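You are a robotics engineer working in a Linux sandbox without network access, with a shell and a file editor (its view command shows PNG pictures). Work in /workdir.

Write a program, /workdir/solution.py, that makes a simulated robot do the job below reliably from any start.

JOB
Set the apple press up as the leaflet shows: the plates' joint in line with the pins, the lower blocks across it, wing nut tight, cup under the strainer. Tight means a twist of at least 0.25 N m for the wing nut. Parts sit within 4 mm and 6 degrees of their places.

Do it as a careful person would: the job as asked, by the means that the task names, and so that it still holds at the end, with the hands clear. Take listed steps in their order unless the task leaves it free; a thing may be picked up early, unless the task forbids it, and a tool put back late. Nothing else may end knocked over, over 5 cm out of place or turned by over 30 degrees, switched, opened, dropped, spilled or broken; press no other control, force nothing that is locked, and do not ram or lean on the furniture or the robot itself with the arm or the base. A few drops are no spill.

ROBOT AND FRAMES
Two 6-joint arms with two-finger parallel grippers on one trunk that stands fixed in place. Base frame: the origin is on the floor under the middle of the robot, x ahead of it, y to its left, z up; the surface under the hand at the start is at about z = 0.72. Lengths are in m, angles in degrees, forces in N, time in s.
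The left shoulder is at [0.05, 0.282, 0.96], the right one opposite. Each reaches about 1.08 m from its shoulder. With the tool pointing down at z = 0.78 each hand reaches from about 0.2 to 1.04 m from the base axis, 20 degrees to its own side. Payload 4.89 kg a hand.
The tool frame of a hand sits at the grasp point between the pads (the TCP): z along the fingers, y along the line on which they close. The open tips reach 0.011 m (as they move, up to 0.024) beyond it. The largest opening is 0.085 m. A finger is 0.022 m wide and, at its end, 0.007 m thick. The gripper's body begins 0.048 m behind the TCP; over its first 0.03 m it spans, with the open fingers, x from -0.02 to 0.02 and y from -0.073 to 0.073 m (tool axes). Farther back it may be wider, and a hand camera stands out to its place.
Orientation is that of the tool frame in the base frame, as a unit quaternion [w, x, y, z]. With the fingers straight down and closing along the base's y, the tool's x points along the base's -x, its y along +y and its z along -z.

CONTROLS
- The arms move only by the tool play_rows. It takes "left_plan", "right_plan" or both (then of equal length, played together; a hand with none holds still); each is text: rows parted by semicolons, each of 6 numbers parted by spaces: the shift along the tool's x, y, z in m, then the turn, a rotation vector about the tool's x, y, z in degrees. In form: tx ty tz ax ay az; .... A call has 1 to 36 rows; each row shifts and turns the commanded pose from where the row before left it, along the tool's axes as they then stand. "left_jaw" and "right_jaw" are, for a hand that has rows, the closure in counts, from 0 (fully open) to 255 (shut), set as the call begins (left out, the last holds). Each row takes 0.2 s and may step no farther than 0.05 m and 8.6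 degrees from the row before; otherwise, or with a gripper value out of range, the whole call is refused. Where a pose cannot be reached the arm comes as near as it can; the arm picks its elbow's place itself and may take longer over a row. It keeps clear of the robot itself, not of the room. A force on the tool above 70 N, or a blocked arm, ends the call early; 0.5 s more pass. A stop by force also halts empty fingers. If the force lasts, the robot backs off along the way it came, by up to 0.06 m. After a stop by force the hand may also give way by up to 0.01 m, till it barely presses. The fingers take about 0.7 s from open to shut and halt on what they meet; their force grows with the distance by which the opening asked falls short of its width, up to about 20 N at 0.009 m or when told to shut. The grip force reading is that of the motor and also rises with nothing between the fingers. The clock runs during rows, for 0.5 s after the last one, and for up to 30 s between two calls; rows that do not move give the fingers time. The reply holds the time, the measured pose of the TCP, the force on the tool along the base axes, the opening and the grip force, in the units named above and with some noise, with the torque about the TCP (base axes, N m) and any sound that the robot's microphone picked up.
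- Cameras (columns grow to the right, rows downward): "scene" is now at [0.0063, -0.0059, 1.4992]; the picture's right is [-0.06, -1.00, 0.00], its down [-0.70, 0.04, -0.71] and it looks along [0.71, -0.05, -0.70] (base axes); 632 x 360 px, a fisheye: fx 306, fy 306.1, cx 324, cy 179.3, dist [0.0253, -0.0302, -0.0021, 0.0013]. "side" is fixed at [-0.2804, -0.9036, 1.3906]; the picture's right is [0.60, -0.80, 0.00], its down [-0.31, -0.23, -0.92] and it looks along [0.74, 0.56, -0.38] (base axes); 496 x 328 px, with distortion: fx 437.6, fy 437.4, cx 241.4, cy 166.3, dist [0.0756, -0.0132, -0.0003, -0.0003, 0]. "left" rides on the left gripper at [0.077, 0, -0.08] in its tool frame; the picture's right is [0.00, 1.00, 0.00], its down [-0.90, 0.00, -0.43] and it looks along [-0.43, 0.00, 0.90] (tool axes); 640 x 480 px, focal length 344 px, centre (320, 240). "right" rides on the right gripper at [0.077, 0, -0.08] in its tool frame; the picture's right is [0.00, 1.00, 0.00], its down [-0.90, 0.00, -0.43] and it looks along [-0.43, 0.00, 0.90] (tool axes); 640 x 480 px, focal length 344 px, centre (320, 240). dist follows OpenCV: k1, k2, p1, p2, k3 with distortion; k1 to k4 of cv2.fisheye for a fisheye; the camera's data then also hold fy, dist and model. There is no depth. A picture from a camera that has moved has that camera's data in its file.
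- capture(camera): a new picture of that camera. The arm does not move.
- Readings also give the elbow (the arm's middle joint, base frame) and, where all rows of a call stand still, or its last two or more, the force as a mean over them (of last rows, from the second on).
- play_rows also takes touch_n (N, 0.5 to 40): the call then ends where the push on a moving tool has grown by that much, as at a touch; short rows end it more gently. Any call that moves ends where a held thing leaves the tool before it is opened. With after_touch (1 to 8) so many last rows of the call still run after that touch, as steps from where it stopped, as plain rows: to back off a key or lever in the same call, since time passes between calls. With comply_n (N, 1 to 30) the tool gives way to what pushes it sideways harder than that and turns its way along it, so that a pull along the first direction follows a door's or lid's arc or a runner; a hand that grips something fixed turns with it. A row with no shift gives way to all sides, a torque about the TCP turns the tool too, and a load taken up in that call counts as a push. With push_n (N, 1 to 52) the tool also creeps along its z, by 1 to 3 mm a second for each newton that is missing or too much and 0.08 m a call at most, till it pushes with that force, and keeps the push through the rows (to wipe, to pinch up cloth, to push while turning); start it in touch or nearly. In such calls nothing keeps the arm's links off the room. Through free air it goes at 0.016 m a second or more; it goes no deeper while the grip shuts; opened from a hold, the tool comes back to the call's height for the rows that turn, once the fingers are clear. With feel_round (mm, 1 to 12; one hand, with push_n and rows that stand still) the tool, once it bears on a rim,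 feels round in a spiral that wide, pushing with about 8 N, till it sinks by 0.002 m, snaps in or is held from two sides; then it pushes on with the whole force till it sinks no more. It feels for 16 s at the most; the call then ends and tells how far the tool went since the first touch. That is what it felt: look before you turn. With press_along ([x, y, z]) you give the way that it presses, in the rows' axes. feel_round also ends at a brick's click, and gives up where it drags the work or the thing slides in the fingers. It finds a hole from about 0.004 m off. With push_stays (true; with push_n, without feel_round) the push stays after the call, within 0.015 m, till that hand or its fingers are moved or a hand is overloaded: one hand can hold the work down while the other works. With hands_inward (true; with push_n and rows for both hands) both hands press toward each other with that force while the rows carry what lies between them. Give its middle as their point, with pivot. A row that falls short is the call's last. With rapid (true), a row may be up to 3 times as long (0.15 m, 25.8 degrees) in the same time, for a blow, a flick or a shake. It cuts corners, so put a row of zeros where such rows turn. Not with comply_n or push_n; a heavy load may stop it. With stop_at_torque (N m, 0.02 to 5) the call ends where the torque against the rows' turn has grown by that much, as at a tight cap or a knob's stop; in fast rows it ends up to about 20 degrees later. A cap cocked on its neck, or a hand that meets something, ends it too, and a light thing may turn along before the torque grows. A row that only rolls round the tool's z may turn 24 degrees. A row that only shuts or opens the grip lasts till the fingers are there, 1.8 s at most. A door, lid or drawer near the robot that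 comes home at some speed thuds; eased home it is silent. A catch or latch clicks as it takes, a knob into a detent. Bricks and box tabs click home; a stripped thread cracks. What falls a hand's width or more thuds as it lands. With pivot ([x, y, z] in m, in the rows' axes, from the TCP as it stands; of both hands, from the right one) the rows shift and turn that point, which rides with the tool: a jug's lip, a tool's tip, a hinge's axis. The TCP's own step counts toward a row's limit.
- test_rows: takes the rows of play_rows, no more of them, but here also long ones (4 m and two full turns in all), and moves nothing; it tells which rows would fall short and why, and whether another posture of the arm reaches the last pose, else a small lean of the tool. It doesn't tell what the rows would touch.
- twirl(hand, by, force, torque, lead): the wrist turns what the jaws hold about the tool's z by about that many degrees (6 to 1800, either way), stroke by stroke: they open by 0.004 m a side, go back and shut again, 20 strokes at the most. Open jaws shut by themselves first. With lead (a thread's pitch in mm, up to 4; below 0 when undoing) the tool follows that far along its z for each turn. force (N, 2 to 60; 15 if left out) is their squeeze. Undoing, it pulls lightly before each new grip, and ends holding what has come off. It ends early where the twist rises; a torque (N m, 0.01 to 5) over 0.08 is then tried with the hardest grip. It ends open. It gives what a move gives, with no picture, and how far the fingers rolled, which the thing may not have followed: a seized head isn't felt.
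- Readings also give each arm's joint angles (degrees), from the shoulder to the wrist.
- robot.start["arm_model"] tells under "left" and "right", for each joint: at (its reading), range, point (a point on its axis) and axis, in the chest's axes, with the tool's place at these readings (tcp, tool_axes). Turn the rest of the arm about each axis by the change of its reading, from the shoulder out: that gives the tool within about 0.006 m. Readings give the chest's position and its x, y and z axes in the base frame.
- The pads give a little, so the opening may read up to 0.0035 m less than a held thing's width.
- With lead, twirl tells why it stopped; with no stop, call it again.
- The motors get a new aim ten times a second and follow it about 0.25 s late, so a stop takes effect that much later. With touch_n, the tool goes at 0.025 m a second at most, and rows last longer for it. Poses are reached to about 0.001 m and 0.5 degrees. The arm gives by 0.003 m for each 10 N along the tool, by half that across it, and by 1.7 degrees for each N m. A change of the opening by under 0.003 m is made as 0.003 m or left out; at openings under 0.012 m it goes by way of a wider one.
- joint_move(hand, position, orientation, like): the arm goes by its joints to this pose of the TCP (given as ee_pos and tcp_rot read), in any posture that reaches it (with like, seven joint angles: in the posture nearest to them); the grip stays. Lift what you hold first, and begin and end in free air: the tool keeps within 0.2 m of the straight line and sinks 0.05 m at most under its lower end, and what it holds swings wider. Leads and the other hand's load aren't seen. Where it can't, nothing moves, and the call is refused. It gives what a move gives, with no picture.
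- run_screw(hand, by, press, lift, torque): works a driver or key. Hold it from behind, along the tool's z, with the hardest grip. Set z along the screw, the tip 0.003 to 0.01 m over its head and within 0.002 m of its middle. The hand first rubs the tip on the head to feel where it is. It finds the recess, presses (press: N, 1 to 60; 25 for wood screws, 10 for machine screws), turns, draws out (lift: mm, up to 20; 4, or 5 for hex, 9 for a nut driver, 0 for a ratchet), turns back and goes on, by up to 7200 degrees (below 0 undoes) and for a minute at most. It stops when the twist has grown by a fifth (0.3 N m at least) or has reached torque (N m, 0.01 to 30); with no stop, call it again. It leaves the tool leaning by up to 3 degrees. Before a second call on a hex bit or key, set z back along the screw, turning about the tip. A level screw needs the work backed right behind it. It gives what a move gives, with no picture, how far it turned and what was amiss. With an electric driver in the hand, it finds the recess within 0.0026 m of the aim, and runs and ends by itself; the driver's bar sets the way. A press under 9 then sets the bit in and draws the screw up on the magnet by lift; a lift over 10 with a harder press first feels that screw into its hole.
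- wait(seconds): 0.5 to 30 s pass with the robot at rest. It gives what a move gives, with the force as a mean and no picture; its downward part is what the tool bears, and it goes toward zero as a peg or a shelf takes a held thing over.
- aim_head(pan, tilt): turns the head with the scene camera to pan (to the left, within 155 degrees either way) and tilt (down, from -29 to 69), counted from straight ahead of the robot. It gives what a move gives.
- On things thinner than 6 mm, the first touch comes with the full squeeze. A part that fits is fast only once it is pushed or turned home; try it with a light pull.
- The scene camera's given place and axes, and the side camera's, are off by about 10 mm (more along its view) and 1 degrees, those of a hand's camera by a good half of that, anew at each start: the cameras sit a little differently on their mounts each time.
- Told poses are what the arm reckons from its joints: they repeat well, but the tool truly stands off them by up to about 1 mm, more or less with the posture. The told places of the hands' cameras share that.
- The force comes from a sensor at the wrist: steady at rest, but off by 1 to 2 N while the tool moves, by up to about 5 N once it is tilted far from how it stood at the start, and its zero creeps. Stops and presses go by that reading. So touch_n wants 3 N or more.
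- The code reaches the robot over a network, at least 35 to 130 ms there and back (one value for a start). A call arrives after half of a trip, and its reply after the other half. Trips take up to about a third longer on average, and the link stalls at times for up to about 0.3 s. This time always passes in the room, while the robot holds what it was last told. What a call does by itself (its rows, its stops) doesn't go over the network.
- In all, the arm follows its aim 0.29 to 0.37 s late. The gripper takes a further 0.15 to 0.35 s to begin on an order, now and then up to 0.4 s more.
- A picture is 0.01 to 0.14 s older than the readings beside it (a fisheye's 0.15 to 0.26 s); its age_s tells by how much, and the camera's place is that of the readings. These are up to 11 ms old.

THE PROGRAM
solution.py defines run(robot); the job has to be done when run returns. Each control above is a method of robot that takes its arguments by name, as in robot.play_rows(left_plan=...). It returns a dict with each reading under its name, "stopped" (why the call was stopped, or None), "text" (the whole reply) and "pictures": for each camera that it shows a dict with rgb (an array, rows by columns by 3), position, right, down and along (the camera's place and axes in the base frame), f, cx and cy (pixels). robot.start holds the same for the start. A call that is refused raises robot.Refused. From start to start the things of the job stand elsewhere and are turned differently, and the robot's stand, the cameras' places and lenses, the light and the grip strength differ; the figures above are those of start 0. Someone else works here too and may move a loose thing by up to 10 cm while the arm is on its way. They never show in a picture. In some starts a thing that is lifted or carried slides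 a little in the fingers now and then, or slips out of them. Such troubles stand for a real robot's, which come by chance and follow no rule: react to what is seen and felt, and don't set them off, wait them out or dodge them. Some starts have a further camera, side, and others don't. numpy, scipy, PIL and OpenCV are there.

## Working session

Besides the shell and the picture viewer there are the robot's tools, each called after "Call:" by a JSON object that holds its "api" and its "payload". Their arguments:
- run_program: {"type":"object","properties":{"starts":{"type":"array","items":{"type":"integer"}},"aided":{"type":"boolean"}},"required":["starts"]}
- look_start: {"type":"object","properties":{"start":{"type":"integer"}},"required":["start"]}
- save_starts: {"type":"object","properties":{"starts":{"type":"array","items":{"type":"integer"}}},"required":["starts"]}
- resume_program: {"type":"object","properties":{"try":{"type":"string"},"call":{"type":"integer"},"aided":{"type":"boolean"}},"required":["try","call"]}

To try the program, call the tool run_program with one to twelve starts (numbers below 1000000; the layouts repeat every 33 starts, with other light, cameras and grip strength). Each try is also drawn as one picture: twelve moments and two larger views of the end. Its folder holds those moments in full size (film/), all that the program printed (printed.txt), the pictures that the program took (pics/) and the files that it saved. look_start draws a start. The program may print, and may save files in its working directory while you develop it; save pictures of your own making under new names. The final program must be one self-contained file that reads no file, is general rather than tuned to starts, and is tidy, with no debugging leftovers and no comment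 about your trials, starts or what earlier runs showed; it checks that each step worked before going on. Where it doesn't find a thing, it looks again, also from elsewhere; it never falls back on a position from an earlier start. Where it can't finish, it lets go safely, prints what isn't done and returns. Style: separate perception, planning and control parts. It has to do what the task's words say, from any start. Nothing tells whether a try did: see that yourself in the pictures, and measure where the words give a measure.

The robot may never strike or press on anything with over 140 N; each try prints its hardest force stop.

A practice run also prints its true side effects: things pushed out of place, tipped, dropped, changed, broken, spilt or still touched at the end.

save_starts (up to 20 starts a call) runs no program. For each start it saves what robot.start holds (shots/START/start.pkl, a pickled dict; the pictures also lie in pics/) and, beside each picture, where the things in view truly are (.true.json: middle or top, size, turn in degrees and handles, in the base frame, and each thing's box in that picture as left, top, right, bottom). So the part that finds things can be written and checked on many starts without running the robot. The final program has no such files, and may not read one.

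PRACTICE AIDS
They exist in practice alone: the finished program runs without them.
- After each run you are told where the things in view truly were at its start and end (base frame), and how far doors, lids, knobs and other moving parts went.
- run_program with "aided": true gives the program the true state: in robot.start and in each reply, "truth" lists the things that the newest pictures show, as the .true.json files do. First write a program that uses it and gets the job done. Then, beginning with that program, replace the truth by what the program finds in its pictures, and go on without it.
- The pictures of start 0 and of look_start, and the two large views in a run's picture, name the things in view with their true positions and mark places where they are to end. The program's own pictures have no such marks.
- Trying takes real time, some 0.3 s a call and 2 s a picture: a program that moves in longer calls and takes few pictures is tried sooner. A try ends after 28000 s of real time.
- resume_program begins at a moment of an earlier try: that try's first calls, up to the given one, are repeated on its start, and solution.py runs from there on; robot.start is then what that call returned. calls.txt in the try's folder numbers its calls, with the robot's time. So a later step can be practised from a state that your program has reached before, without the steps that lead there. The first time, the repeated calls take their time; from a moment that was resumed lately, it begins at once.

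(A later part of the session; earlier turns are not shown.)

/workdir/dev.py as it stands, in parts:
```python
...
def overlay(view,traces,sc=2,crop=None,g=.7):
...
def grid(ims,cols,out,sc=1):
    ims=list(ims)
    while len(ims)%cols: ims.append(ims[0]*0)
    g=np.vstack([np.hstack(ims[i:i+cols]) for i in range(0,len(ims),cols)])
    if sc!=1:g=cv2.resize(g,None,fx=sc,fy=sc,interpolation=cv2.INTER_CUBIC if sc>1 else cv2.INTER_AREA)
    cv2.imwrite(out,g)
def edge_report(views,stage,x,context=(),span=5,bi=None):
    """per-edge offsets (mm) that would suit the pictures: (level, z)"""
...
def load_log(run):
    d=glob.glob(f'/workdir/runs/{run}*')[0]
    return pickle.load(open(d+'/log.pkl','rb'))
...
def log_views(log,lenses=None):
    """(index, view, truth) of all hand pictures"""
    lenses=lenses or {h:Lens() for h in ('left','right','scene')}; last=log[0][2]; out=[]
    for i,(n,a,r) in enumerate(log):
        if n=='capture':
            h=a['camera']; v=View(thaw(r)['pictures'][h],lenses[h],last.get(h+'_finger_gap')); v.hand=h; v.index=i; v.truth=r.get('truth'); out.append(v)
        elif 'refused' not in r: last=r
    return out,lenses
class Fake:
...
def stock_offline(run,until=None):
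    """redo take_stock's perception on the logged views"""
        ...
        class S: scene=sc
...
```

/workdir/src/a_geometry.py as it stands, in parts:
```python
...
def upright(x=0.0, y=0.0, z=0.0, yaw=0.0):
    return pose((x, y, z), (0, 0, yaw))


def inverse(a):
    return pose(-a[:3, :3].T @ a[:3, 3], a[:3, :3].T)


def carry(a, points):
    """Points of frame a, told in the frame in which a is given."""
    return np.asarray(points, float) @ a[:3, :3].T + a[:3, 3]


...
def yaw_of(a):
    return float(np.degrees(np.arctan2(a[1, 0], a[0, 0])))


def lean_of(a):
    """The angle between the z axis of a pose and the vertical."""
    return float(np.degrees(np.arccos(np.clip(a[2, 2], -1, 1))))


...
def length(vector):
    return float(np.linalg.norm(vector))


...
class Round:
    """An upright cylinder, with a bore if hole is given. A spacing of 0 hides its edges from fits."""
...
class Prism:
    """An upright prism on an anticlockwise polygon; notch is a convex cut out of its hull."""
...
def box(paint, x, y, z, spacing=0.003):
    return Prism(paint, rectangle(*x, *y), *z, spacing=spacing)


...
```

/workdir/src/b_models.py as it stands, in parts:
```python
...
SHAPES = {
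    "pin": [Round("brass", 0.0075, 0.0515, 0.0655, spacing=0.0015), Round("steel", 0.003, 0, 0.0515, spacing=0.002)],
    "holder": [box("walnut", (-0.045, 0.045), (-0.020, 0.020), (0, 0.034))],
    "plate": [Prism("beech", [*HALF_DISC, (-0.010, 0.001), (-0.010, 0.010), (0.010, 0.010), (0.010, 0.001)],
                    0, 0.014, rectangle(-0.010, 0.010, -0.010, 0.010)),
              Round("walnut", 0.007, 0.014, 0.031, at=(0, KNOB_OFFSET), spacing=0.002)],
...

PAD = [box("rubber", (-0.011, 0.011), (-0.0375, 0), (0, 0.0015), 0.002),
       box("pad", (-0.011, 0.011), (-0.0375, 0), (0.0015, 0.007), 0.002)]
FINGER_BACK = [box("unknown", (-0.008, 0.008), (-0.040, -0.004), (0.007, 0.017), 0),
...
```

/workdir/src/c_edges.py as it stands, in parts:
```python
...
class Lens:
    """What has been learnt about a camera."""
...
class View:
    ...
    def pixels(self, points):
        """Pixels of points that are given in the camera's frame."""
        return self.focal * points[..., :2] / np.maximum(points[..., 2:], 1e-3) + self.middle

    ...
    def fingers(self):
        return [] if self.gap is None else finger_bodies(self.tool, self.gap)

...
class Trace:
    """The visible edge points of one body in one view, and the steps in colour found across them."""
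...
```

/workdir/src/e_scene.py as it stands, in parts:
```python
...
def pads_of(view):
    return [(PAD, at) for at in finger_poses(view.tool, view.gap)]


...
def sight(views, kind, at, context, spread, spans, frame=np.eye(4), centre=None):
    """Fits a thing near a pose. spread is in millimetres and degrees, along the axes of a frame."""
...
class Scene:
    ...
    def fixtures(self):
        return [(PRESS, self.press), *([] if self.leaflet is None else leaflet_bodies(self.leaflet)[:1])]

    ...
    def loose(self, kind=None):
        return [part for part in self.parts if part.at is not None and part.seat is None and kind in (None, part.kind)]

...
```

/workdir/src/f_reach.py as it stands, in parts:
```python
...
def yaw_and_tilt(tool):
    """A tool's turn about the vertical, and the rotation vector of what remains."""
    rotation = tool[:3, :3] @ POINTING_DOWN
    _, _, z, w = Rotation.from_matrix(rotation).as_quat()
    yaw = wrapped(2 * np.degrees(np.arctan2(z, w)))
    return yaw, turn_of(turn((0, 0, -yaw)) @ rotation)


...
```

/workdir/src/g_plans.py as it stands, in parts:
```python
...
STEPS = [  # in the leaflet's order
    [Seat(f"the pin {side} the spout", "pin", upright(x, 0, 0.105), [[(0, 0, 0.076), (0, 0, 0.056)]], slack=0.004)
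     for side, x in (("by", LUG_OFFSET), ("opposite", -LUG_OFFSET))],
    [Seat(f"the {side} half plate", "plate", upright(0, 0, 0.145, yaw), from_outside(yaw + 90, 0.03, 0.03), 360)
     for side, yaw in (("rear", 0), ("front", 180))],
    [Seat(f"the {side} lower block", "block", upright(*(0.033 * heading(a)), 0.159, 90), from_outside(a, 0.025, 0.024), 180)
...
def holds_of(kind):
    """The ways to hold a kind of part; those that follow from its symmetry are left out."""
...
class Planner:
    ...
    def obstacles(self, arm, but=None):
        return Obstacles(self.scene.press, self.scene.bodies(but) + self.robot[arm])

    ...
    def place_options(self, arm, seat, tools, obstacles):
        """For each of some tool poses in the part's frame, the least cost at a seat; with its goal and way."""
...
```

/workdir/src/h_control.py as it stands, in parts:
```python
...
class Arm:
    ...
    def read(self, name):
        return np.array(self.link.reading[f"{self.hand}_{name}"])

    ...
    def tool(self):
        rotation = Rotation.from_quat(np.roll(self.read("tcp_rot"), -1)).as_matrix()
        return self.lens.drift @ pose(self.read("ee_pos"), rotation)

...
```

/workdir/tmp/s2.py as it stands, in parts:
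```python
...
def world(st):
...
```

Call:
{"api": "run_program", "payload": {"starts": [0,1], "aided": true}}

```text
start 0: the program ran to its end; ended at 1838 s after 784 calls; force stops 0; side effects: none; picture: runs/020_start0/film.png
truly, at the start (base frame, m): basket pin middle [0.783, 0.407, 0.757], turned -104.0 degrees; basket pin middle [0.83, 0.395, 0.757], turned -104.0 degrees; half plate middle [0.766, 0.18, 0.736], turned 20.0 degrees; half plate middle [0.613, 0.311, 0.736], turned 61.0 degrees; oak block middle [0.844, -0.537, 0.731], turned -167.0 degrees; oak block middle [0.555, -0.504, 0.731], turned 47.0 degrees; oak block middle [0.694, -0.405, 0.731], turned -3.0 degrees; oak block middle [0.579, -0.232, 0.731], turned 24.0 degrees; iron pressure disc middle [0.9, 0.201, 0.729], turned 95.0 degrees; brass washer middle [0.835, -0.405, 0.724], turned 68.0 degrees; little strainer middle [0.912, -0.131, 0.73], turned 156.0 degrees; green enamel cup middle [0.612, -0.146, 0.744], turned -67.0 degrees; wing nut middle [0.61, -0.061, 0.735], turned 19.0 degrees
truly, at the end (base frame, m): basket pin middle [0.849, 0.372, 0.726], turned 164.0 degrees; basket pin middle [0.787, 0.081, 0.858], turned -131.0 degrees; half plate middle [0.765, 0.18, 0.736], turned 20.0 degrees; half plate middle [0.613, 0.311, 0.736], turned 61.0 degrees; oak block middle [0.844, -0.537, 0.731], turned -167.0 degrees; oak block middle [0.555, -0.504, 0.731], turned 47.0 degrees; oak block middle [0.694, -0.405, 0.731], turned -3.0 degrees; oak block middle [0.579, -0.232, 0.731], turned 24.0 degrees; iron pressure disc middle [0.9, 0.201, 0.729], turned 95.0 degrees; brass washer middle [0.835, -0.405, 0.724], turned 68.0 degrees; little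 strainer middle [0.912, -0.131, 0.73], turned 156.0 degrees; green enamel cup middle [0.612, -0.146, 0.744], turned -67.0 degrees; wing nut middle [0.61, -0.061, 0.735], turned 19.0 degrees; leaflet middle [1.094, -0.224, 0.853], turned -102.0 degrees
 -1.62  0.5   0.03]
[49] left 7 5 0.7204060622571109 [-1.05  2.85 12.27 -0.04  0.07  0.06  1.02 -0.79 -1.81  0.04]
[49] plan left the pin opposite the spout 1.52 lean 10
[52]    moved pin [-1.1 -0.3 -0.1]
[61] held pin [(0.58, [0.5, 0.7, 0.3], [0.4, -0.1, -0.0]), (0.74, [1.7, 0.7, -1.6], [0.5, 2.8, -0.0])]
[68]    seat True [ 0.2 -0.3  6.5]
[71] held pin [(0.7, [0.0, 0.9, -0.0], [0.7, -0.0, -0.0]), (0.72, [0.4, 1.1, -0.7], [1.0, 0.3, -0.0])]
[78]    seat True [ 0.2 -0.1  6.6]
[81] held pin [(0.74, [0.1, -0.6, -0.1], [-0.4, 0.0, 0.0]), (0.74, [0.5, -0.6, -0.9], [-0.4, 0.5, -0.0])]
[88]    seat True [ 0.6 -0.2  6.6]
[91] held pin [(0.74, [0.3, -0.2, -0.1], [-0.1, -0.1, -0.0]), (0.74, [0.9, -0.2, -0.7], [-0.2, 0.0, -0.0])]
[98]    seat True [ 0.7 -0.1  6.2]
[100] Trying again: the pin opposite the spout does not go in.
[155] plan left the pin opposite the spout 1.36 lean 10
[164]    moved pin [ 0.5  0.3 -0.1]
[173] held pin [(0.63, [0.5, 0.7, 0.3], [0.3, -0.0, 0.0]), (0.8, [3.5, 0.8, -2.0], [0.6, 0.3, -0.0])]
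[180] held pin [(0.78, [-0.0, -0.1, 0.1], [-0.0, 0.0, 0.0]), (0.78, [-0.1, -0.1, 0.1], [-0.0, 0.1, -0.0])]
[187] held pin [(0.77, [-0.0, -0.1, 0.0], [-0.1, 0.1, 0.0]), (0.77, [-0.1, -0.1, -0.2], [-0.1, 0.4, -0.0])]
[194] held pin [(0.74, [-0.1, -0.1, 0.0], [-0.1, 0.1, 0.0]), (0.74, [-0.2, -0.1, -0.2], [-0.1, 0.5, -0.0])]
[200] Trying again: the pin opposite the spout does not go in.
[292] Trying again: there is no way to take a pin to its place.
[302] plan left the pin opposite the spout 1.57 lean 20
[307] Trying again: something near the pin has been moved.
[358] Trying again: there is no way to take a pin to its place.
[424] Trying again: there is no way to take a pin to its place.
[480] Trying again: there is no way to take a pin to its place.
[541] Trying again: there is no way to take a pin to its place.
[603] Trying again: there is no way to take a pin to its place.
[662] Trying again: there is no way to take a pin to its place.
[720] Trying again: there is no way to take a pin to its place.
[784] Trying again: there is no way to take a pin to its place.
Traceback (most recent call last):
  File "solution.py", line 1931, in run
    _run(rec)
    ~~~~^^^^^
  File "solution.py", line 1898, in run
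    fitter.fill(seats)
    ~~~~~~~~~~~^^^^^^^
  File "solution.py", line 1738, in fill
    raise Mishap(f"{self.open_seats(seats)[0].name} could not be put in place")
<run_path>.Mishap: the pin by the spout could not be put in place

[784] wall 1370 cpu 237

start 1: the program ran to its end; ended at 1172 s after 493 calls; force stops 0; side effects: none; picture: runs/020_start1/film.png
truly, at the start (base frame, m): basket pin middle [0.546, 0.425, 0.757], turned -111.0 degrees; basket pin middle [0.59, 0.408, 0.757], turned -111.0 degrees; half plate middle [0.655, 0.228, 0.736], turned 6.0 degrees; half plate middle [0.733, 0.363, 0.736], turned 4.0 degrees; oak block middle [0.676, -0.429, 0.731], turned -12.0 degrees; oak block middle [0.452, -0.094, 0.731], turned 102.0 degrees; oak block middle [0.661, -0.521, 0.731], turned 64.0 degrees; oak block middle [0.733, -0.314, 0.731], turned 118.0 degrees; iron pressure disc middle [0.484, 0.302, 0.729], turned -109.0 degrees; brass washer middle [0.686, -0.189, 0.724], turned 84.0 degrees; little strainer middle [0.64, -0.297, 0.73], turned 166.0 degrees; green enamel cup middle [0.52, -0.344, 0.744], turned -136.0 degrees; wing nut middle [0.486, 0.013, 0.735], turned -32.0 degrees; leaflet middle [0.942, -0.366, 0.853], turned -86.0 degrees; pin holder middle [0.568, 0.416, 0.737], turned -21.0 degrees
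truly, at the end (base frame, m): basket pin middle [0.687, -0.041, 0.858], turned 118.0 degrees; basket pin middle [0.684, 0.142, 0.9], turned 64.0 degrees; half plate middle [0.655, 0.228, 0.736], turned 6.0 degrees; half plate middle [0.733, 0.363, 0.736], turned 4.0 degrees; oak block middle [0.676, -0.429, 0.731], turned -12.0 degrees; oak block middle [0.452, -0.094, 0.731], turned 102.0 degrees; oak block middle [0.661, -0.521, 0.731], turned 64.0 degrees; oak block middle [0.733, -0.314, 0.731], turned 118.0 degrees; iron pressure disc middle [0.484, 0.302, 0.729], turned -109.0 degrees; brass washer middle [0.686, -0.189, 0.724], turned 84.0 degrees; little strainer middle [0.64, -0.297, 0.73], turned 166.0 degrees; green enamel cup middle [0.52, -0.344, 0.744], turned -136.0 degrees; wing nut middle [0.486, 0.013, 0.735], turned -32.0 degrees
[32] right 9 6 0.6989687715082169 [  4.81  -4.49 -14.54  -0.49   0.5    0.5    3.07  -0.4    0.12  -0.03]
[58] left 8 6 0.6805146631900726 [-6.82 -1.04  0.22 -0.35 -0.6  -0.34 -0.72 -0.27 -0.87  0.01]
[58] plan left the pin opposite the spout 1.51 lean 10
[61]    moved pin [-0.5 -0.2 -0.1]
[70] held pin [(0.58, [0.4, -0.2, 0.3], [0.0, 0.0, 0.0]), (0.69, [1.8, -0.0, -2.5], [-0.1, 3.0, 0.0])]
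[77]    seat True [ 0.4 -0.4  5.8]
[80] held pin [(0.68, [0.0, 0.8, -0.0], [0.3, 0.0, -0.0]), (0.7, [0.0, 1.0, -0.9], [0.4, 1.1, -0.0])]
[87]    seat True [ 0.3 -1.2  6.3]
[90] held pin [(0.54, [0.0, 0.3, -0.1], [0.1, -0.0, 0.0]), (0.64, [-1.6, 1.6, -1.0], [1.3, 2.7, -0.0])]
[97]    seat True [ 0.9 -0.9  8.1]
[100] held pin [(0.65, [-0.1, 0.6, -0.0], [0.5, 0.0, 0.0]), (0.66, [-2.5, 0.7, -0.2], [0.8, 2.6, -0.1])]
[107]    seat True [ 0.5 -0.2 13.9]
[109] Trying again: the pin opposite the spout does not go in.
[169] plan left the pin by the spout 1.31 lean 12
[175]    moved pin [ 0.3 -0.2 -0.1]
[185] held pin [(0.61, [0.8, -0.3, -0.0], [-0.1, -0.2, -0.0]), (0.61, [-0.6, -0.2, -5.1], [-0.6, 3.6, 0.0])]
[194]    seat False [-0.2 -0.3 -0. ]
[198]    sits 0.65 0.69 [-0.4  0.2 -0.1] [-0.1 -0.   0. ]
[254] Trying again: no pin was found.
[266] plan left the pin opposite the spout 1.74 lean 12
[269] Trying again: something near the pin has been moved.
[331] Trying again: no pin was found.
[350] plan right the pin opposite the spout 2.0 lean 0
[356] Trying again: something near the pin has been moved.
[413] Trying again: no pin was found.
[433] plan left the pin opposite the spout 1.45 lean 10
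[439] Trying again: something near the pin has been moved.
[493] Trying again: there is no way to take a pin to its place.
[493] Trying again: there is no way to take a pin to its place.
[493] Trying again: there is no way to take a pin to its place.
[493] Trying again: there is no way to take a pin to its place.
Traceback (most recent call last):
  File "solution.py", line 1931, in run
    _run(rec)
    ~~~~^^^^^
  File "solution.py", line 1898, in run
    fitter.fill(seats)
    ~~~~~~~~~~~^^^^^^^
  File "solution.py", line 1738, in fill
    raise Mishap(f"{self.open_seats(seats)[0].name} could not be put in place")
<run_path>.Mishap: the pin opposite the spout could not be put in place

[493] wall 910 cpu 149
```

```bash
cd /workdir; cat tmp/s2.log; cat > tmp/h1.py <<'E'
import sys; sys.path.insert(0,'/workdir')
from dev import *
ims=[]
for run,n,idx in (('020_start0',50,[52,61,71,173]),('020_start1',59,[61,70,80,185])):
    sc,views,ov,truth=stock_offline(run,n); L=load_log(run); V,_=log_views(L,{'left':[v for v in views if v.hand=='left'][0].lens,'right':Lens(),'scene':Lens()})
    print(sc.press[:3,3],carry(sc.press,(-.086,0,0)))
    for v in V:
        if v.index in idx:
            print(v.index,v.gap,(v.tool[:3,3]).round(4),round(180-lean_of(v.tool),1),round(yaw_and_tilt(v.tool)[0]),[(t['centre'],t['tilt'],t['size']) for t in v.truth if t['name']=='basket pin'])
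            tr=[Trace(v,v.image,v.camera,b,v.fingers(),2) for b in pads_of(v)]
            ims.append(overlay(v,tr,2,(400,560,320,300)))
grid(ims,4,'tmp/a.png')
E
python tmp/h1.py
```

```text
2 25s pinL10:1.3 pinL10:1.7 plaL10:0.4 PLATE:NOWAY bloR20:1.7 bloR20:1.7 bloR10:1.0 bloR0:1.3 disL0:0.3 wasR10:1.1 nutR0:0.6 crank[0, 0] strR0:1.4 cupR30:1.7
3 18s pinL10:1.4 pinL20:2.1 plaL10:0.6 plaL40:3.0 bloR20:1.8 bloR20:1.6 bloR10:1.3 bloR30:2.0 disL10:0.5 wasL10:1.0 nutR10:0.7 crank[18, 18] strR0:1.4 cupR30:1.4
4 24s pinL10:1.4 pinL10:1.6 plaL30:2.3 plaL30:2.5 bloR20:1.9 bloR20:1.9 bloR0:1.2 bloR10:1.4 disR0:0.2 wasR10:1.2 nutR0:0.2 crank[0, 0] strR0:1.4 cupR30:1.4
5 14s pinL20:1.7 pinL40:3.4 plaL30:1.3 PLATE:NOWAY bloL20:1.7 bloR20:1.7 bloR10:1.1 BLOCK:NOWAY disL30:1.2 wasR20:1.7 nutR20:0.6 crank[None, 26] strR10:1.5 cupR30:1.5
6 20s pinL12:1.4 pin:none plaL0:0.5 plaL10:0.5 bloL20:1.7 bloL20:1.8 bloR10:1.2 bloR20:1.4 disL0:0.2 wasL0:2.5 nutR10:0.8 crank[0, 18] strR0:1.3 cupR30:1.6
7 18s pinL10:1.4 pinL20:2.2 plaL0:1.2 PLATE:NOWAY bloR20:1.8 bloR20:1.8 bloR0:1.2 bloR10:1.4 disR0:0.3 wasR10:1.3 nutR0:0.6 crank[18, 10] strR0:1.4 cupR30:1.4
Traceback (most recent call last):
  File "/workdir/tmp/s2.py", line 16, in <module>
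    sc=world(st); S=sc.scene; f=Fitter(sc); out=[]; t=time.time()
  File "/workdir/tmp/s2.py", line 12, in world
    for a in sc.arms: sc.park(a)
                      ~~~~~~~^^^
  File "<string>", line 1616, in park
  File "<string>", line 1624, in travel
dev.Mishap: the left arm has no way there
right 8 6 0.612307965427695 [ 5.16  0.85 -1.41  0.35 -0.32  0.08  0.73 -1.62  0.5   0.03]
left 7 5 0.7204060622571109 [-1.05  2.85 12.27 -0.04  0.07  0.06  1.02 -0.79 -1.81  0.04]
drift [ 1.02 -0.79 -1.81] -0.04
[ 0.78673452 -0.00362388  0.72049678] [0.78669136 0.08237611 0.72049678]
52 0.0281 [0.8268 0.3944 0.8763] 9.9 0 [([0.783, 0.407, 0.757], 0, [0.015, 0.015, 0.066]), ([0.83, 0.395, 0.757], 0, [0.015, 0.015, 0.066])]
61 0.0144 [0.7866 0.084  0.9828] 9.9 -90 [([0.783, 0.407, 0.757], 0, [0.015, 0.015, 0.066]), ([0.788, 0.08, 0.934], 1, [0.015, 0.015, 0.066])]
71 0.0144 [0.7851 0.0898 0.9843] 12.7 -90 [([0.783, 0.407, 0.757], 0, [0.015, 0.015, 0.066]), ([0.786, 0.083, 0.936], 5, [0.015, 0.015, 0.066])]
173 0.0144 [0.7847 0.0832 0.9817] 9.6 -90 [([0.786, 0.081, 0.933], 1, [0.015, 0.015, 0.066]), ([0.787, 0.081, 0.858], 0, [0.015, 0.015, 0.066])]
right 9 6 0.6989687715082169 [  4.81  -4.49 -14.54  -0.49   0.5    0.5    3.07  -0.4    0.12  -0.03]
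left 8 6 0.6805146631900726 [-6.82 -1.04  0.22 -0.35 -0.6  -0.34 -0.72 -0.27 -0.87  0.01]
drift [-0.72 -0.27 -0.87] -0.01
[0.68707391 0.04559587 0.72011797] [0.68712214 0.13159586 0.72011797]
61 0.0281 [0.5871 0.4093 0.8761] 9.7 0 [([0.546, 0.425, 0.757], 0, [0.015, 0.015, 0.066]), ([0.59, 0.408, 0.757], 0, [0.015, 0.015, 0.066])]
70 0.0144 [0.6884 0.1339 0.9833] 9.8 -90 [([0.546, 0.425, 0.757], 0, [0.015, 0.015, 0.066]), ([0.688, 0.13, 0.934], 0, [0.015, 0.015, 0.066])]
80 0.0144 [0.6862 0.1403 0.9854] 12.8 -90 [([0.546, 0.425, 0.757], 0, [0.015, 0.015, 0.066]), ([0.686, 0.133, 0.936], 6, [0.015, 0.015, 0.066])]
185 0.0144 [ 0.6876 -0.0423  0.9829] 12.0 -90 [([0.687, -0.04, 0.934], 0, [0.015, 0.015, 0.066]), ([0.684, 0.142, 0.9], 25, [0.015, 0.015, 0.066])]
```

View /workdir/tmp/a.png

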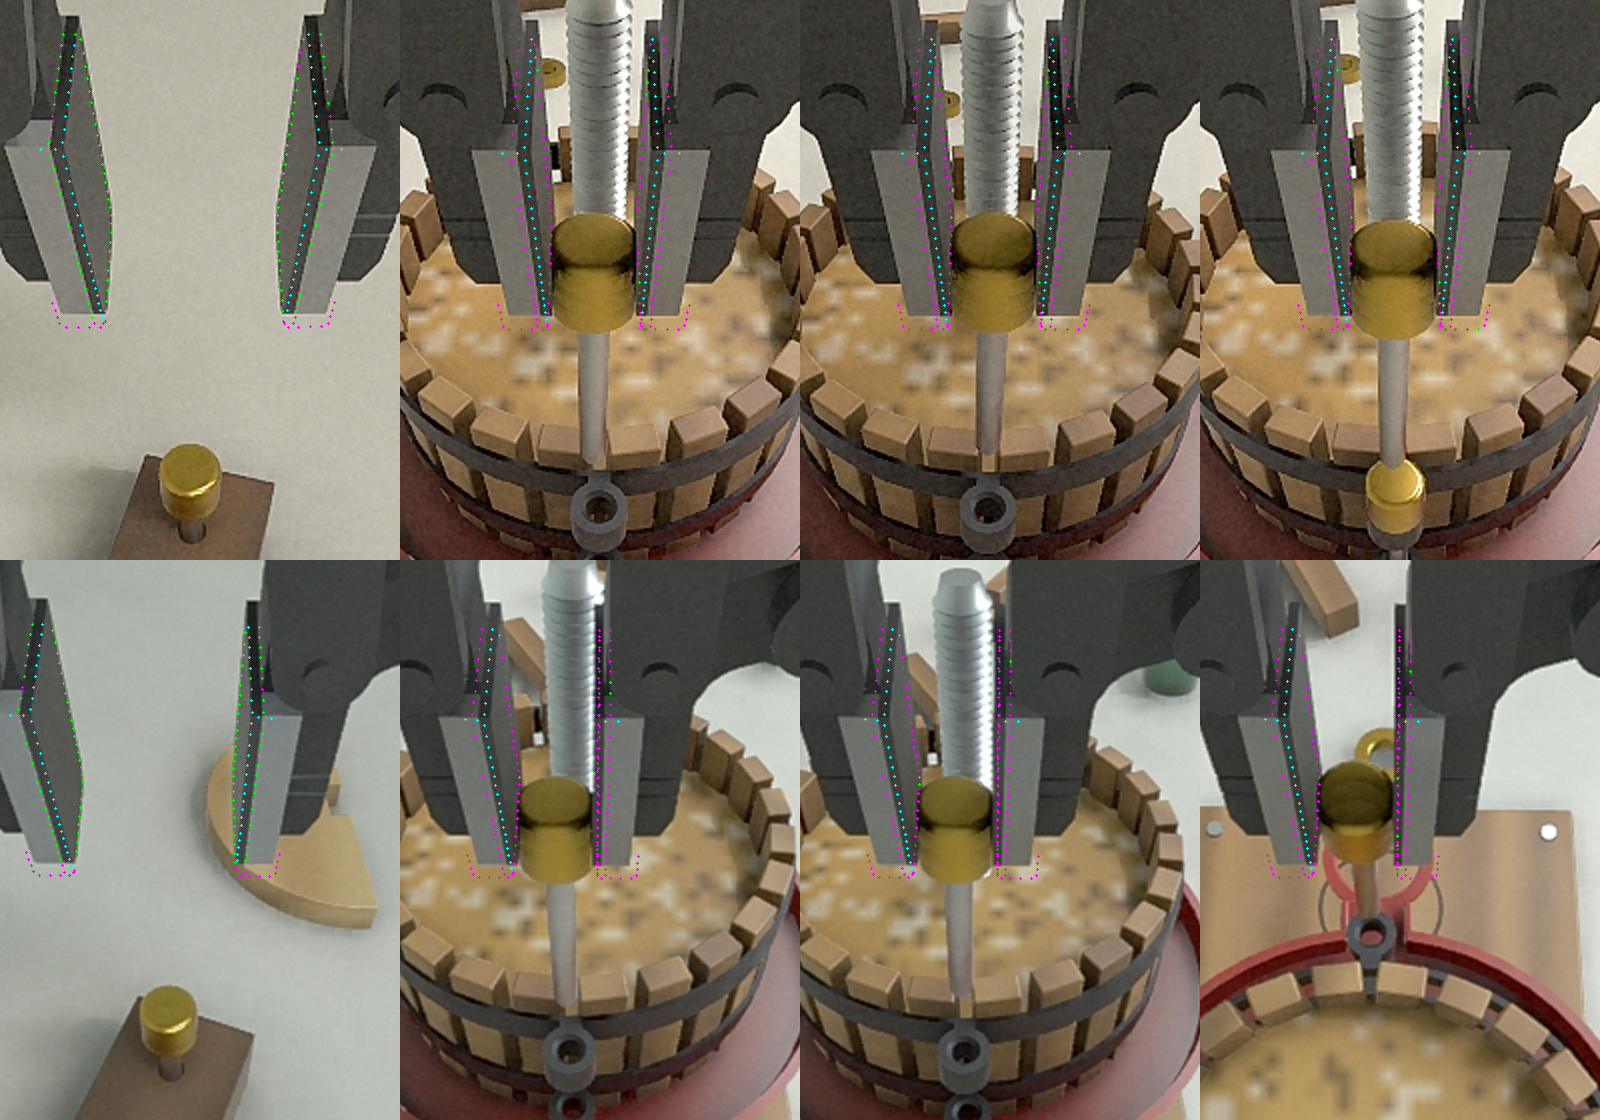

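```bash
cd /workdir && cat > tmp/h2.py <<'E'
import sys; sys.path.insert(0,'/workdir')
from dev import *
ims=[]
for run,n,idx in (('020_start0',50,[49,52,61]),('020_start1',59,[58,61,70])):
    sc,views,ov,truth=stock_offline(run,n); L=load_log(run); V,_=log_views(L,{'left':[v for v in views if v.hand=='left'][0].lens,'right':Lens(),'scene':Lens()})
    for v in V:
        if v.index in idx:
            tr=[Trace(v,v.image,v.camera,b,v.fingers(),2) for b in pads_of(v)]
            if v.gap>.08: ims.append(overlay(v,tr,2,(1280,420,320,340)))
            print(v.gap); edge_report([v],lambda x,v:(v.camera,pads_of(v)),None,span=10)
grid(ims,1,'tmp/a.png')
E
python tmp/h2.py
```

```text
right 8 6 0.612307965427695 [ 5.16  0.85 -1.41  0.35 -0.32  0.08  0.73 -1.62  0.5   0.03]
left 7 5 0.7204060622571109 [-1.05  2.85 12.27 -0.04  0.07  0.06  1.02 -0.79 -1.81  0.04]
drift [ 1.02 -0.79 -1.81] -0.04
0.0851
0 [  0.  -37.5   0. ] n 18 d [ 0.01 -0.05] sd [0.98 0.97] sup 0.24
0 [  0.  -37.5   1.5] n 18 d [ 0.05 -0.02] sd [0.95 0.97] sup 0.41
0 [ 11.  -18.8   0. ] n 37 d [1.18 0.63] sd [0.1  0.06] sup 0.64
0 [ 11.  -18.8   1.5] n 19 d [0.01 0.01] sd [1.13 0.85] sup 0.82
0 [-11.  -18.8   0. ] n 37 d [1.24 0.57] sd [0.1  0.06] sup 0.59
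0 [-11.  -18.8   1.5] n 19 d [0.02 0.02] sd [1.11 0.87] sup 0.81
0 [0. 0. 0.] n 22 d [-0.08 -0.08] sd [1.23 0.66] sup 0.53
1 [  0.  -37.5   1.5] n 18 d [ 0.05 -0.02] sd [0.95 0.97] sup 0.41
1 [ 11.  -18.8   1.5] n 19 d [0.01 0.01] sd [1.13 0.85] sup 0.82
1 [-11.  -18.8   1.5] n 19 d [0.02 0.02] sd [1.11 0.87] sup 0.81
0.0281
0 [  0.  -37.5   0. ] n 20 d [ 0.22 -0.3 ] sd [1.31 0.34] sup 0.42
0 [  0.  -37.5   1.5] n 20 d [ 0.41 -0.32] sd [1.26 0.36] sup 0.72
0 [ 11.  -18.8   0. ] n 37 d [-0.26 -0.35] sd [0.31 0.06] sup 0.63
0 [ 11.  -18.8   1.5] n 19 d [-0.08 -0.3 ] sd [1.37 0.36] sup 0.89
0 [-11.  -18.8   0. ] n 37 d [ 0.2  -0.36] sd [0.28 0.06] sup 0.66
0 [-11.  -18.8   1.5] n 19 d [-0.06 -0.22] sd [1.36 0.4 ] sup 0.89
0 [0. 0. 0.] n 22 d [-0.14 -0.28] sd [1.37 0.22] sup 0.82
1 [  0.  -37.5   1.5] n 20 d [ 0.41 -0.32] sd [1.26 0.36] sup 0.72
1 [ 11.  -18.8   1.5] n 19 d [-0.08 -0.3 ] sd [1.37 0.36] sup 0.89
1 [-11.  -18.8   1.5] n 19 d [-0.06 -0.22] sd [1.36 0.4 ] sup 0.89
0.0144
0 [  0.  -37.5   0. ] n 20 d [ 0.   -0.76] sd [1.34 0.19] sup 0.39
0 [  0.  -37.5   1.5] n 20 d [ 0.14 -0.72] sd [1.33 0.21] sup 0.54
0 [ 11.  -18.8   0. ] n 37 d [ 5.59 -0.05] sd [0.6  0.07] sup 0.46
0 [ 11.  -18.8   1.5] n 19 d [-0.1  -0.74] sd [1.4 0.2] sup 0.85
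0 [-11.  -18.8   0. ] n 37 d [-1.48  1.04] sd [0.59 0.08] sup 0.42
0 [-11.  -18.8   1.5] n 19 d [-0.12 -0.68] sd [1.39 0.25] sup 0.83
0 [0. 0. 0.] n 22 d [ 0.02 -0.87] sd [1.4  0.16] sup 0.34
1 [  0.  -37.5   1.5] n 20 d [ 0.14 -0.72] sd [1.33 0.21] sup 0.54
1 [ 11.  -18.8   1.5] n 19 d [-0.1  -0.74] sd [1.4 0.2] sup 0.85
1 [-11.  -18.8   1.5] n 19 d [-0.12 -0.68] sd [1.39 0.25] sup 0.83
right 9 6 0.6989687715082169 [  4.81  -4.49 -14.54  -0.49   0.5    0.5    3.07  -0.4    0.12  -0.03]
left 8 6 0.6805146631900726 [-6.82 -1.04  0.22 -0.35 -0.6  -0.34 -0.72 -0.27 -0.87  0.01]
drift [-0.72 -0.27 -0.87] -0.01
0.0852
0 [  0.  -37.5   0. ] n 22 d [-0.01  0.  ] sd [0.65 0.52] sup 0.27
0 [  0.  -37.5   1.5] n 22 d [-0.    0.03] sd [0.52 0.44] sup 0.49
0 [ 11.  -18.8   0. ] n 38 d [1.33 0.77] sd [0.12 0.07] sup 0.62
0 [ 11.  -18.8   1.5] n 19 d [0. 0.] sd [1.23 0.7 ] sup 0.81
0 [-11.  -18.8   0. ] n 38 d [1.35 0.5 ] sd [0.12 0.06] sup 0.64
0 [-11.  -18.8   1.5] n 19 d [0.02 0.02] sd [1.12 0.86] sup 0.81
0 [0. 0. 0.] n 22 d [0.01 0.03] sd [0.84 0.4 ] sup 0.78
1 [  0.  -37.5   1.5] n 22 d [-0.    0.03] sd [0.52 0.44] sup 0.49
1 [ 11.  -18.8   1.5] n 19 d [0. 0.] sd [1.23 0.7 ] sup 0.81
1 [-11.  -18.8   1.5] n 19 d [0.02 0.02] sd [1.12 0.86] sup 0.81
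0.0281
0 [  0.  -37.5   0. ] n 18 d [ 0.18 -0.22] sd [0.79 0.2 ] sup 0.4
0 [  0.  -37.5   1.5] n 18 d [ 0.44 -0.28] sd [0.64 0.17] sup 0.73
0 [ 11.  -18.8   0. ] n 36 d [-0.15 -0.27] sd [0.4  0.08] sup 0.63
0 [ 11.  -18.8   1.5] n 19 d [-0.03 -0.22] sd [1.4 0.2] sup 0.88
0 [-11.  -18.8   0. ] n 36 d [3.5  0.07] sd [0.34 0.07] sup 0.65
0 [-11.  -18.8   1.5] n 19 d [-0.08 -0.23] sd [1.34 0.46] sup 0.84
0 [0. 0. 0.] n 22 d [-0.13 -0.19] sd [0.99 0.17] sup 0.75
1 [  0.  -37.5   1.5] n 18 d [ 0.44 -0.28] sd [0.64 0.17] sup 0.73
1 [ 11.  -18.8   1.5] n 19 d [-0.03 -0.22] sd [1.4 0.2] sup 0.88
1 [-11.  -18.8   1.5] n 19 d [-0.08 -0.23] sd [1.34 0.46] sup 0.84
0.0144
0 [  0.  -37.5   0. ] n 18 d [-0.19 -0.74] sd [0.71 0.09] sup 0.69
0 [  0.  -37.5   1.5] n 18 d [ 0.58 -0.93] sd [0.73 0.11] sup 0.58
0 [ 11.  -18.8   0. ] n 36 d [ 0.52 -0.77] sd [0.79 0.09] sup 0.46
0 [ 11.  -18.8   1.5] n 19 d [-0.03 -0.82] sd [1.41 0.09] sup 0.81
0 [-11.  -18.8   0. ] n 36 d [ 5.   -0.62] sd [0.62 0.08] sup 0.6
0 [-11.  -18.8   1.5] n 19 d [-0.19 -0.81] sd [1.38 0.34] sup 0.82
0 [0. 0. 0.] n 22 d [-0.08 -0.8 ] sd [1.13 0.15] sup 0.42
1 [  0.  -37.5   1.5] n 18 d [ 0.58 -0.93] sd [0.73 0.11] sup 0.58
1 [ 11.  -18.8   1.5] n 19 d [-0.03 -0.82] sd [1.41 0.09] sup 0.81
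1 [-11.  -18.8   1.5] n 19 d [-0.19 -0.81] sd [1.38 0.34] sup 0.82
```

View /workdir/tmp/a.png

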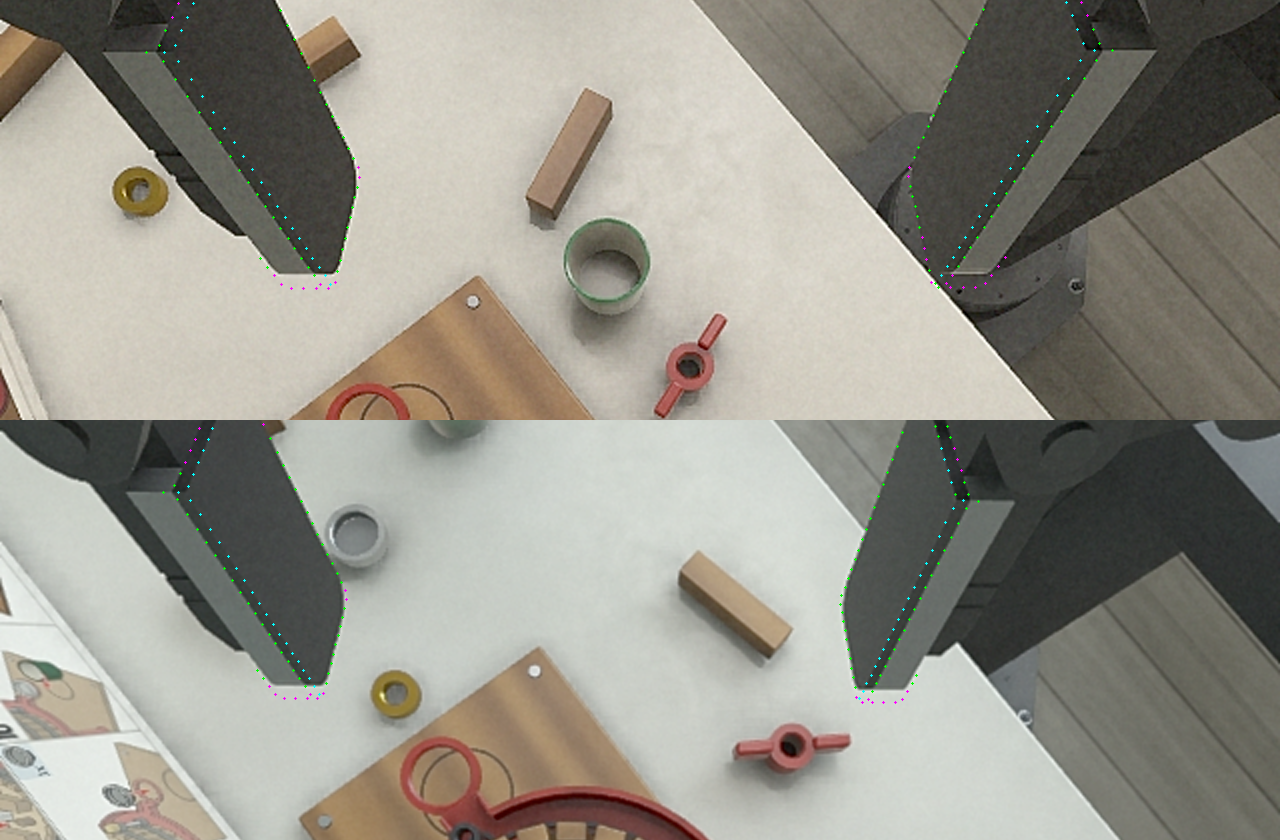

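```bash
cd /workdir && cat >> dev.py <<'E'
def calibrated_views(run):
    L=load_log(run)
    import io,contextlib
    n=int([l for l in open(glob.glob(f'/workdir/runs/{run}*')[0]+'/printed.txt') if l.split()[1] in('left','right')][1].split()[0][1:-1])+1
    with contextlib.redirect_stdout(io.StringIO()): sc,views,ov,truth=stock_offline(run,n)
    V,_=log_views(L,{**{v.hand:v.lens for v in views},'scene':ov[0].lens})
    return sc,{v.index:v for v in V},L
E
cat > tmp/h3.py <<'E'
import sys; sys.path.insert(0,'/workdir')
from dev import *
ims=[]
for run,idx in (('020_start0',[(61,-1),(173,-1)]),('020_start1',[(70,-1),(185,1)])):
    sc,V,L=calibrated_views(run)
    for i,s in idx:
        v=V[i]; at=sc.press@upright(s*.086,0,.105+.076)
        r=sight([v],'pin',at,sc.fixtures(),(1.5,1.5,.2,.4,.4,.1),[6,3,2]); print(r.support,((r.at-at)[:3,3]*1e3).round(1))
        b=(SHAPES['pin'],r.at); t=Trace(v,v.image,v.camera,b,[b,*v.fingers()],2.5)
        p=v.pixels(carry(inverse(v.camera)@r.at,(0,0,.04)))
        ims.append(overlay(v,[t],6,(390,900,int(p[0]),int(p[1]))))
grid(ims,4,'tmp/a.png')
E
python tmp/h3.py
```

```text
Traceback (most recent call last):
  File "/workdir/tmp/h3.py", line 5, in <module>
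    sc,V,L=calibrated_views(run)
           ~~~~~~~~~~~~~~~~^^^^^
  File "/workdir/dev.py", line 151, in calibrated_views
    n=int([l for l in open(glob.glob(f'/workdir/runs/{run}*')[0]+'/printed.txt') if l.split()[1] in('left','right')][1].split()[0][1:-1])+1
                                                                                    ~~~~~~~~~^^^
IndexError: list index out of range
```

```bash
cd /workdir && sed -i "s/if l.split()\[1\] in('left','right')\]/if l.split()[1:2] in(['left'],['right'])]/" dev.py && python tmp/h3.py
```

```text
0.6771561743027418 [ 0.6 -0.5 -0. ]
0.6927156036624357 [-0.8  0.  -0. ]
0.6392831863394239 [ 0.9 -1.1 -0. ]
0.576964133390059 [ 0.1  0.4 -0. ]
```

View /workdir/tmp/a.png

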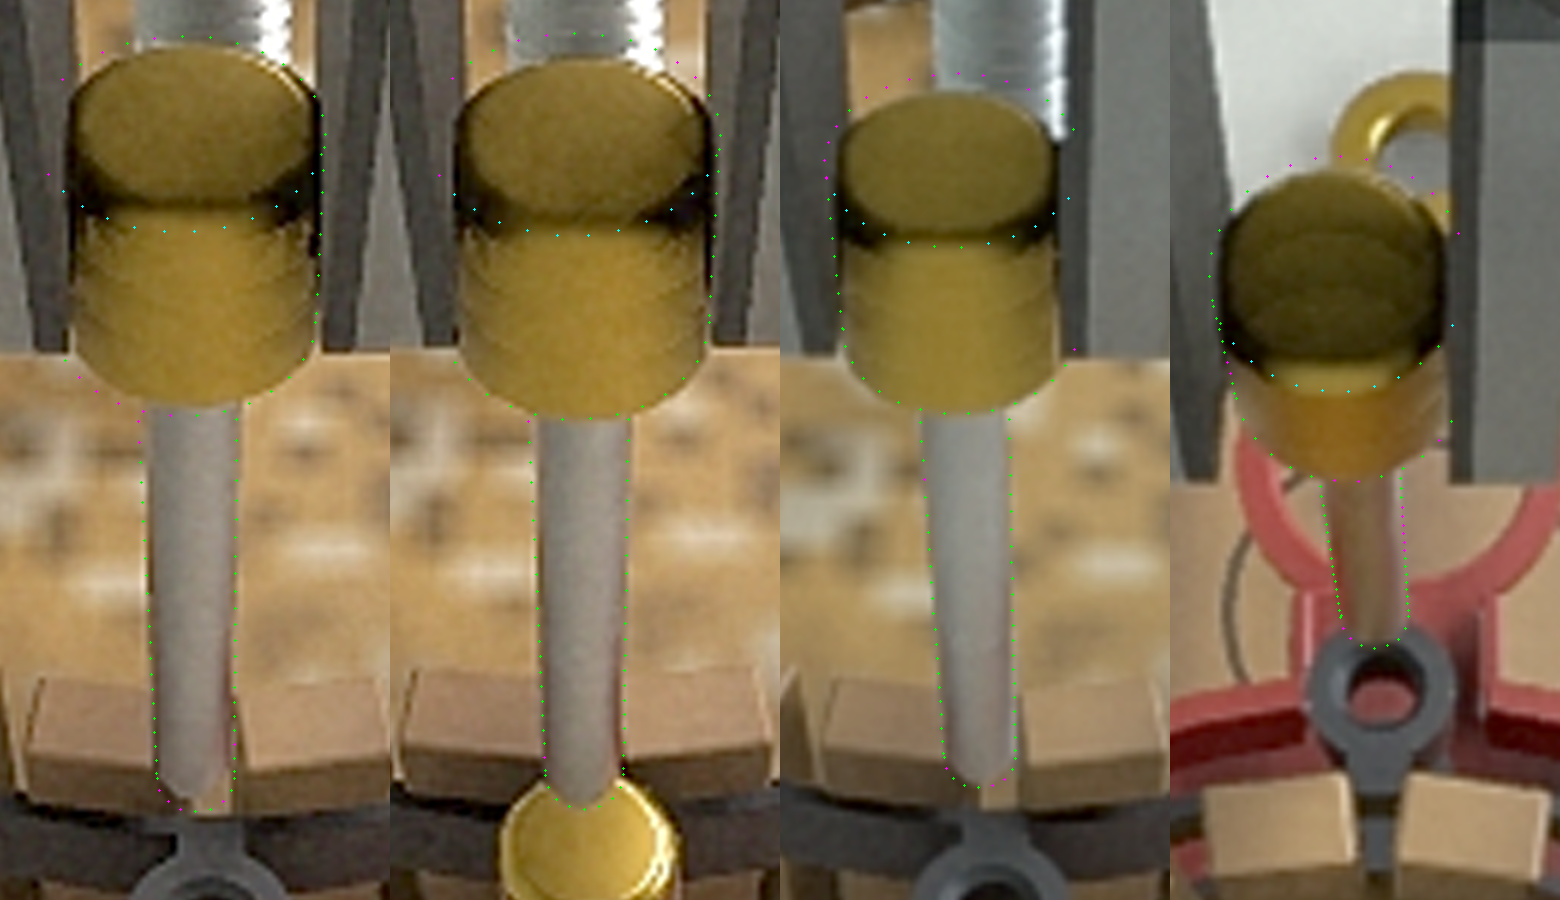

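```bash
cd /workdir && python - <<'E'
p='/workdir/src/b_models.py'; s=open(p).read()
s=s.replace('Round("brass", 0.0075, 0.0515, 0.0655, spacing=0.0015)','Round("brass", 0.0069, 0.0517, 0.0653, spacing=0.0015)')
s=s.replace('''PAD = [box("rubber", (-0.011, 0.011), (-0.0375, 0), (0, 0.0015), 0.002),
       box("pad", (-0.011, 0.011), (-0.0375, 0), (0.0015, 0.007), 0.002)]''','''PAD_FACE = [(-0.011, -0.0375), (0.011, -0.0375), (0.011, -0.003), (0.009, 0), (-0.009, 0), (-0.011, -0.003)]
PAD = [Prism("rubber", PAD_FACE, 0, 0.0015, spacing=0.002), Prism("pad", PAD_FACE, 0.0015, 0.007, spacing=0.002)]''')
open(p,'w').write(s)
E
cat > tmp/s3.py <<'E'
import sys; sys.path.insert(0,'/workdir/tmp')
from s2 import *
for st in map(int,sys.argv[1:]):
    sc=world(st); S=sc.scene; P=sc.planner; print(st,S.press[:2,3].round(3),round(yaw_of(S.press)),[round(length(a.kinematics.base[:2]-S.press[:2,3]),3) for a in sc.arms])
    for seats in STEPS:
        k=seats[0].kind; H=holds_of(k); tools=np.array([h.tool for h in H])
        for seat in seats:
            o=[]
            for a in sc.arms:
                c=np.array([x[0] for x in P.place_options(a,seat,tools,P.obstacles(a))])+[h.cost for h in H]
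                o.append(f'{np.isfinite(c).sum()}/{len(c)} {c.min():.1f} lean {180-lean_of(H[c.argmin()].tool):.0f}')
            print('  ',seat.name,o)
        for seat in seats:
            if S.loose(k): p=S.loose(k)[0]; p.at,p.seat=S.press@seat.at,seat
E
python tmp/s3.py 2 5 7
```

```text
2 [0.732 0.   ] -90 [0.792, 0.792]
   the pin by the spout ['16/19 1.4 lean 10', '18/19 1.1 lean 10']
   the pin opposite the spout ['18/19 1.1 lean 10', '16/19 1.4 lean 10']
   the rear half plate ['31/192 0.2 lean 0', '31/192 0.2 lean 0']
   the front half plate ['82/192 0.1 lean 10', '82/192 0.1 lean 10']
   the right lower block ['8/97 1.5 lean 20', '8/97 1.5 lean 20']
   the left lower block ['8/97 1.5 lean 20', '8/97 1.5 lean 20']
   the rear upper block ['28/97 0.8 lean 10', '28/97 0.8 lean 10']
   the front upper block ['28/97 0.8 lean 10', '28/97 0.8 lean 10']
   the pressure disc ['8/8 0.0 lean 0', '8/8 0.0 lean 0']
   the washer ['8/8 0.9 lean 10', '8/8 0.9 lean 10']
   the wing nut ['8/8 0.1 lean 0', '8/8 0.1 lean 0']
   the strainer ['2/8 1.6 lean 12', '8/8 1.1 lean 0']
   the cup ['0/14 inf lean 0', '9/14 1.2 lean 30']
5 [ 0.9   -0.064] -90 [0.969, 0.912]
   the pin by the spout ['2/19 3.2 lean 40', '17/19 1.2 lean 20']
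   the pin opposite the spout ['15/19 1.4 lean 20', '6/19 2.1 lean 20']
   the rear half plate ['0/192 inf lean 25', '0/192 inf lean 25']
   the front half plate ['44/192 0.4 lean 20', '80/192 0.1 lean 10']
   the right lower block ['6/97 2.2 lean 30', '6/97 1.5 lean 20']
   the left lower block ['8/97 1.5 lean 20', '8/97 1.5 lean 20']
   the rear upper block ['0/97 inf lean 25', '0/97 inf lean 25']
   the front upper block ['16/97 1.5 lean 30', '28/97 0.8 lean 10']
   the pressure disc ['4/8 0.9 lean 30', '7/8 0.4 lean 20']
   the washer ['4/8 1.9 lean 30', '7/8 1.4 lean 20']
   the wing nut ['3/8 1.6 lean 40', '4/8 0.5 lean 20']
   the strainer ['0/8 inf lean 25', '8/8 1.1 lean 0']
   the cup ['0/14 inf lean 0', '9/14 1.2 lean 30']
7 [ 0.812 -0.056] -90 [0.89, 0.835]
   the pin by the spout ['6/19 1.9 lean 20', '18/19 1.1 lean 10']
   the pin opposite the spout ['18/19 1.1 lean 10', '15/19 1.5 lean 10']
   the rear half plate ['2/192 2.6 lean 40', '6/192 2.6 lean 40']
   the front half plate ['77/192 0.1 lean 10', '83/192 0.1 lean 10']
   the right lower block ['8/97 1.5 lean 20', '8/97 1.5 lean 20']
   the left lower block ['8/97 1.5 lean 20', '8/97 1.5 lean 20']
   the rear upper block ['16/97 1.6 lean 30', '28/97 0.9 lean 10']
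   the front upper block ['28/97 0.8 lean 10', '28/97 0.8 lean 10']
   the pressure disc ['7/8 0.4 lean 10', '8/8 0.1 lean 0']
   the washer ['7/8 1.1 lean 10', '8/8 0.9 lean 10']
   the wing nut ['5/8 0.4 lean 20', '8/8 0.1 lean 0']
   the strainer ['0/8 inf lean 25', '8/8 1.1 lean 0']
   the cup ['0/14 inf lean 0', '9/14 1.2 lean 30']
```

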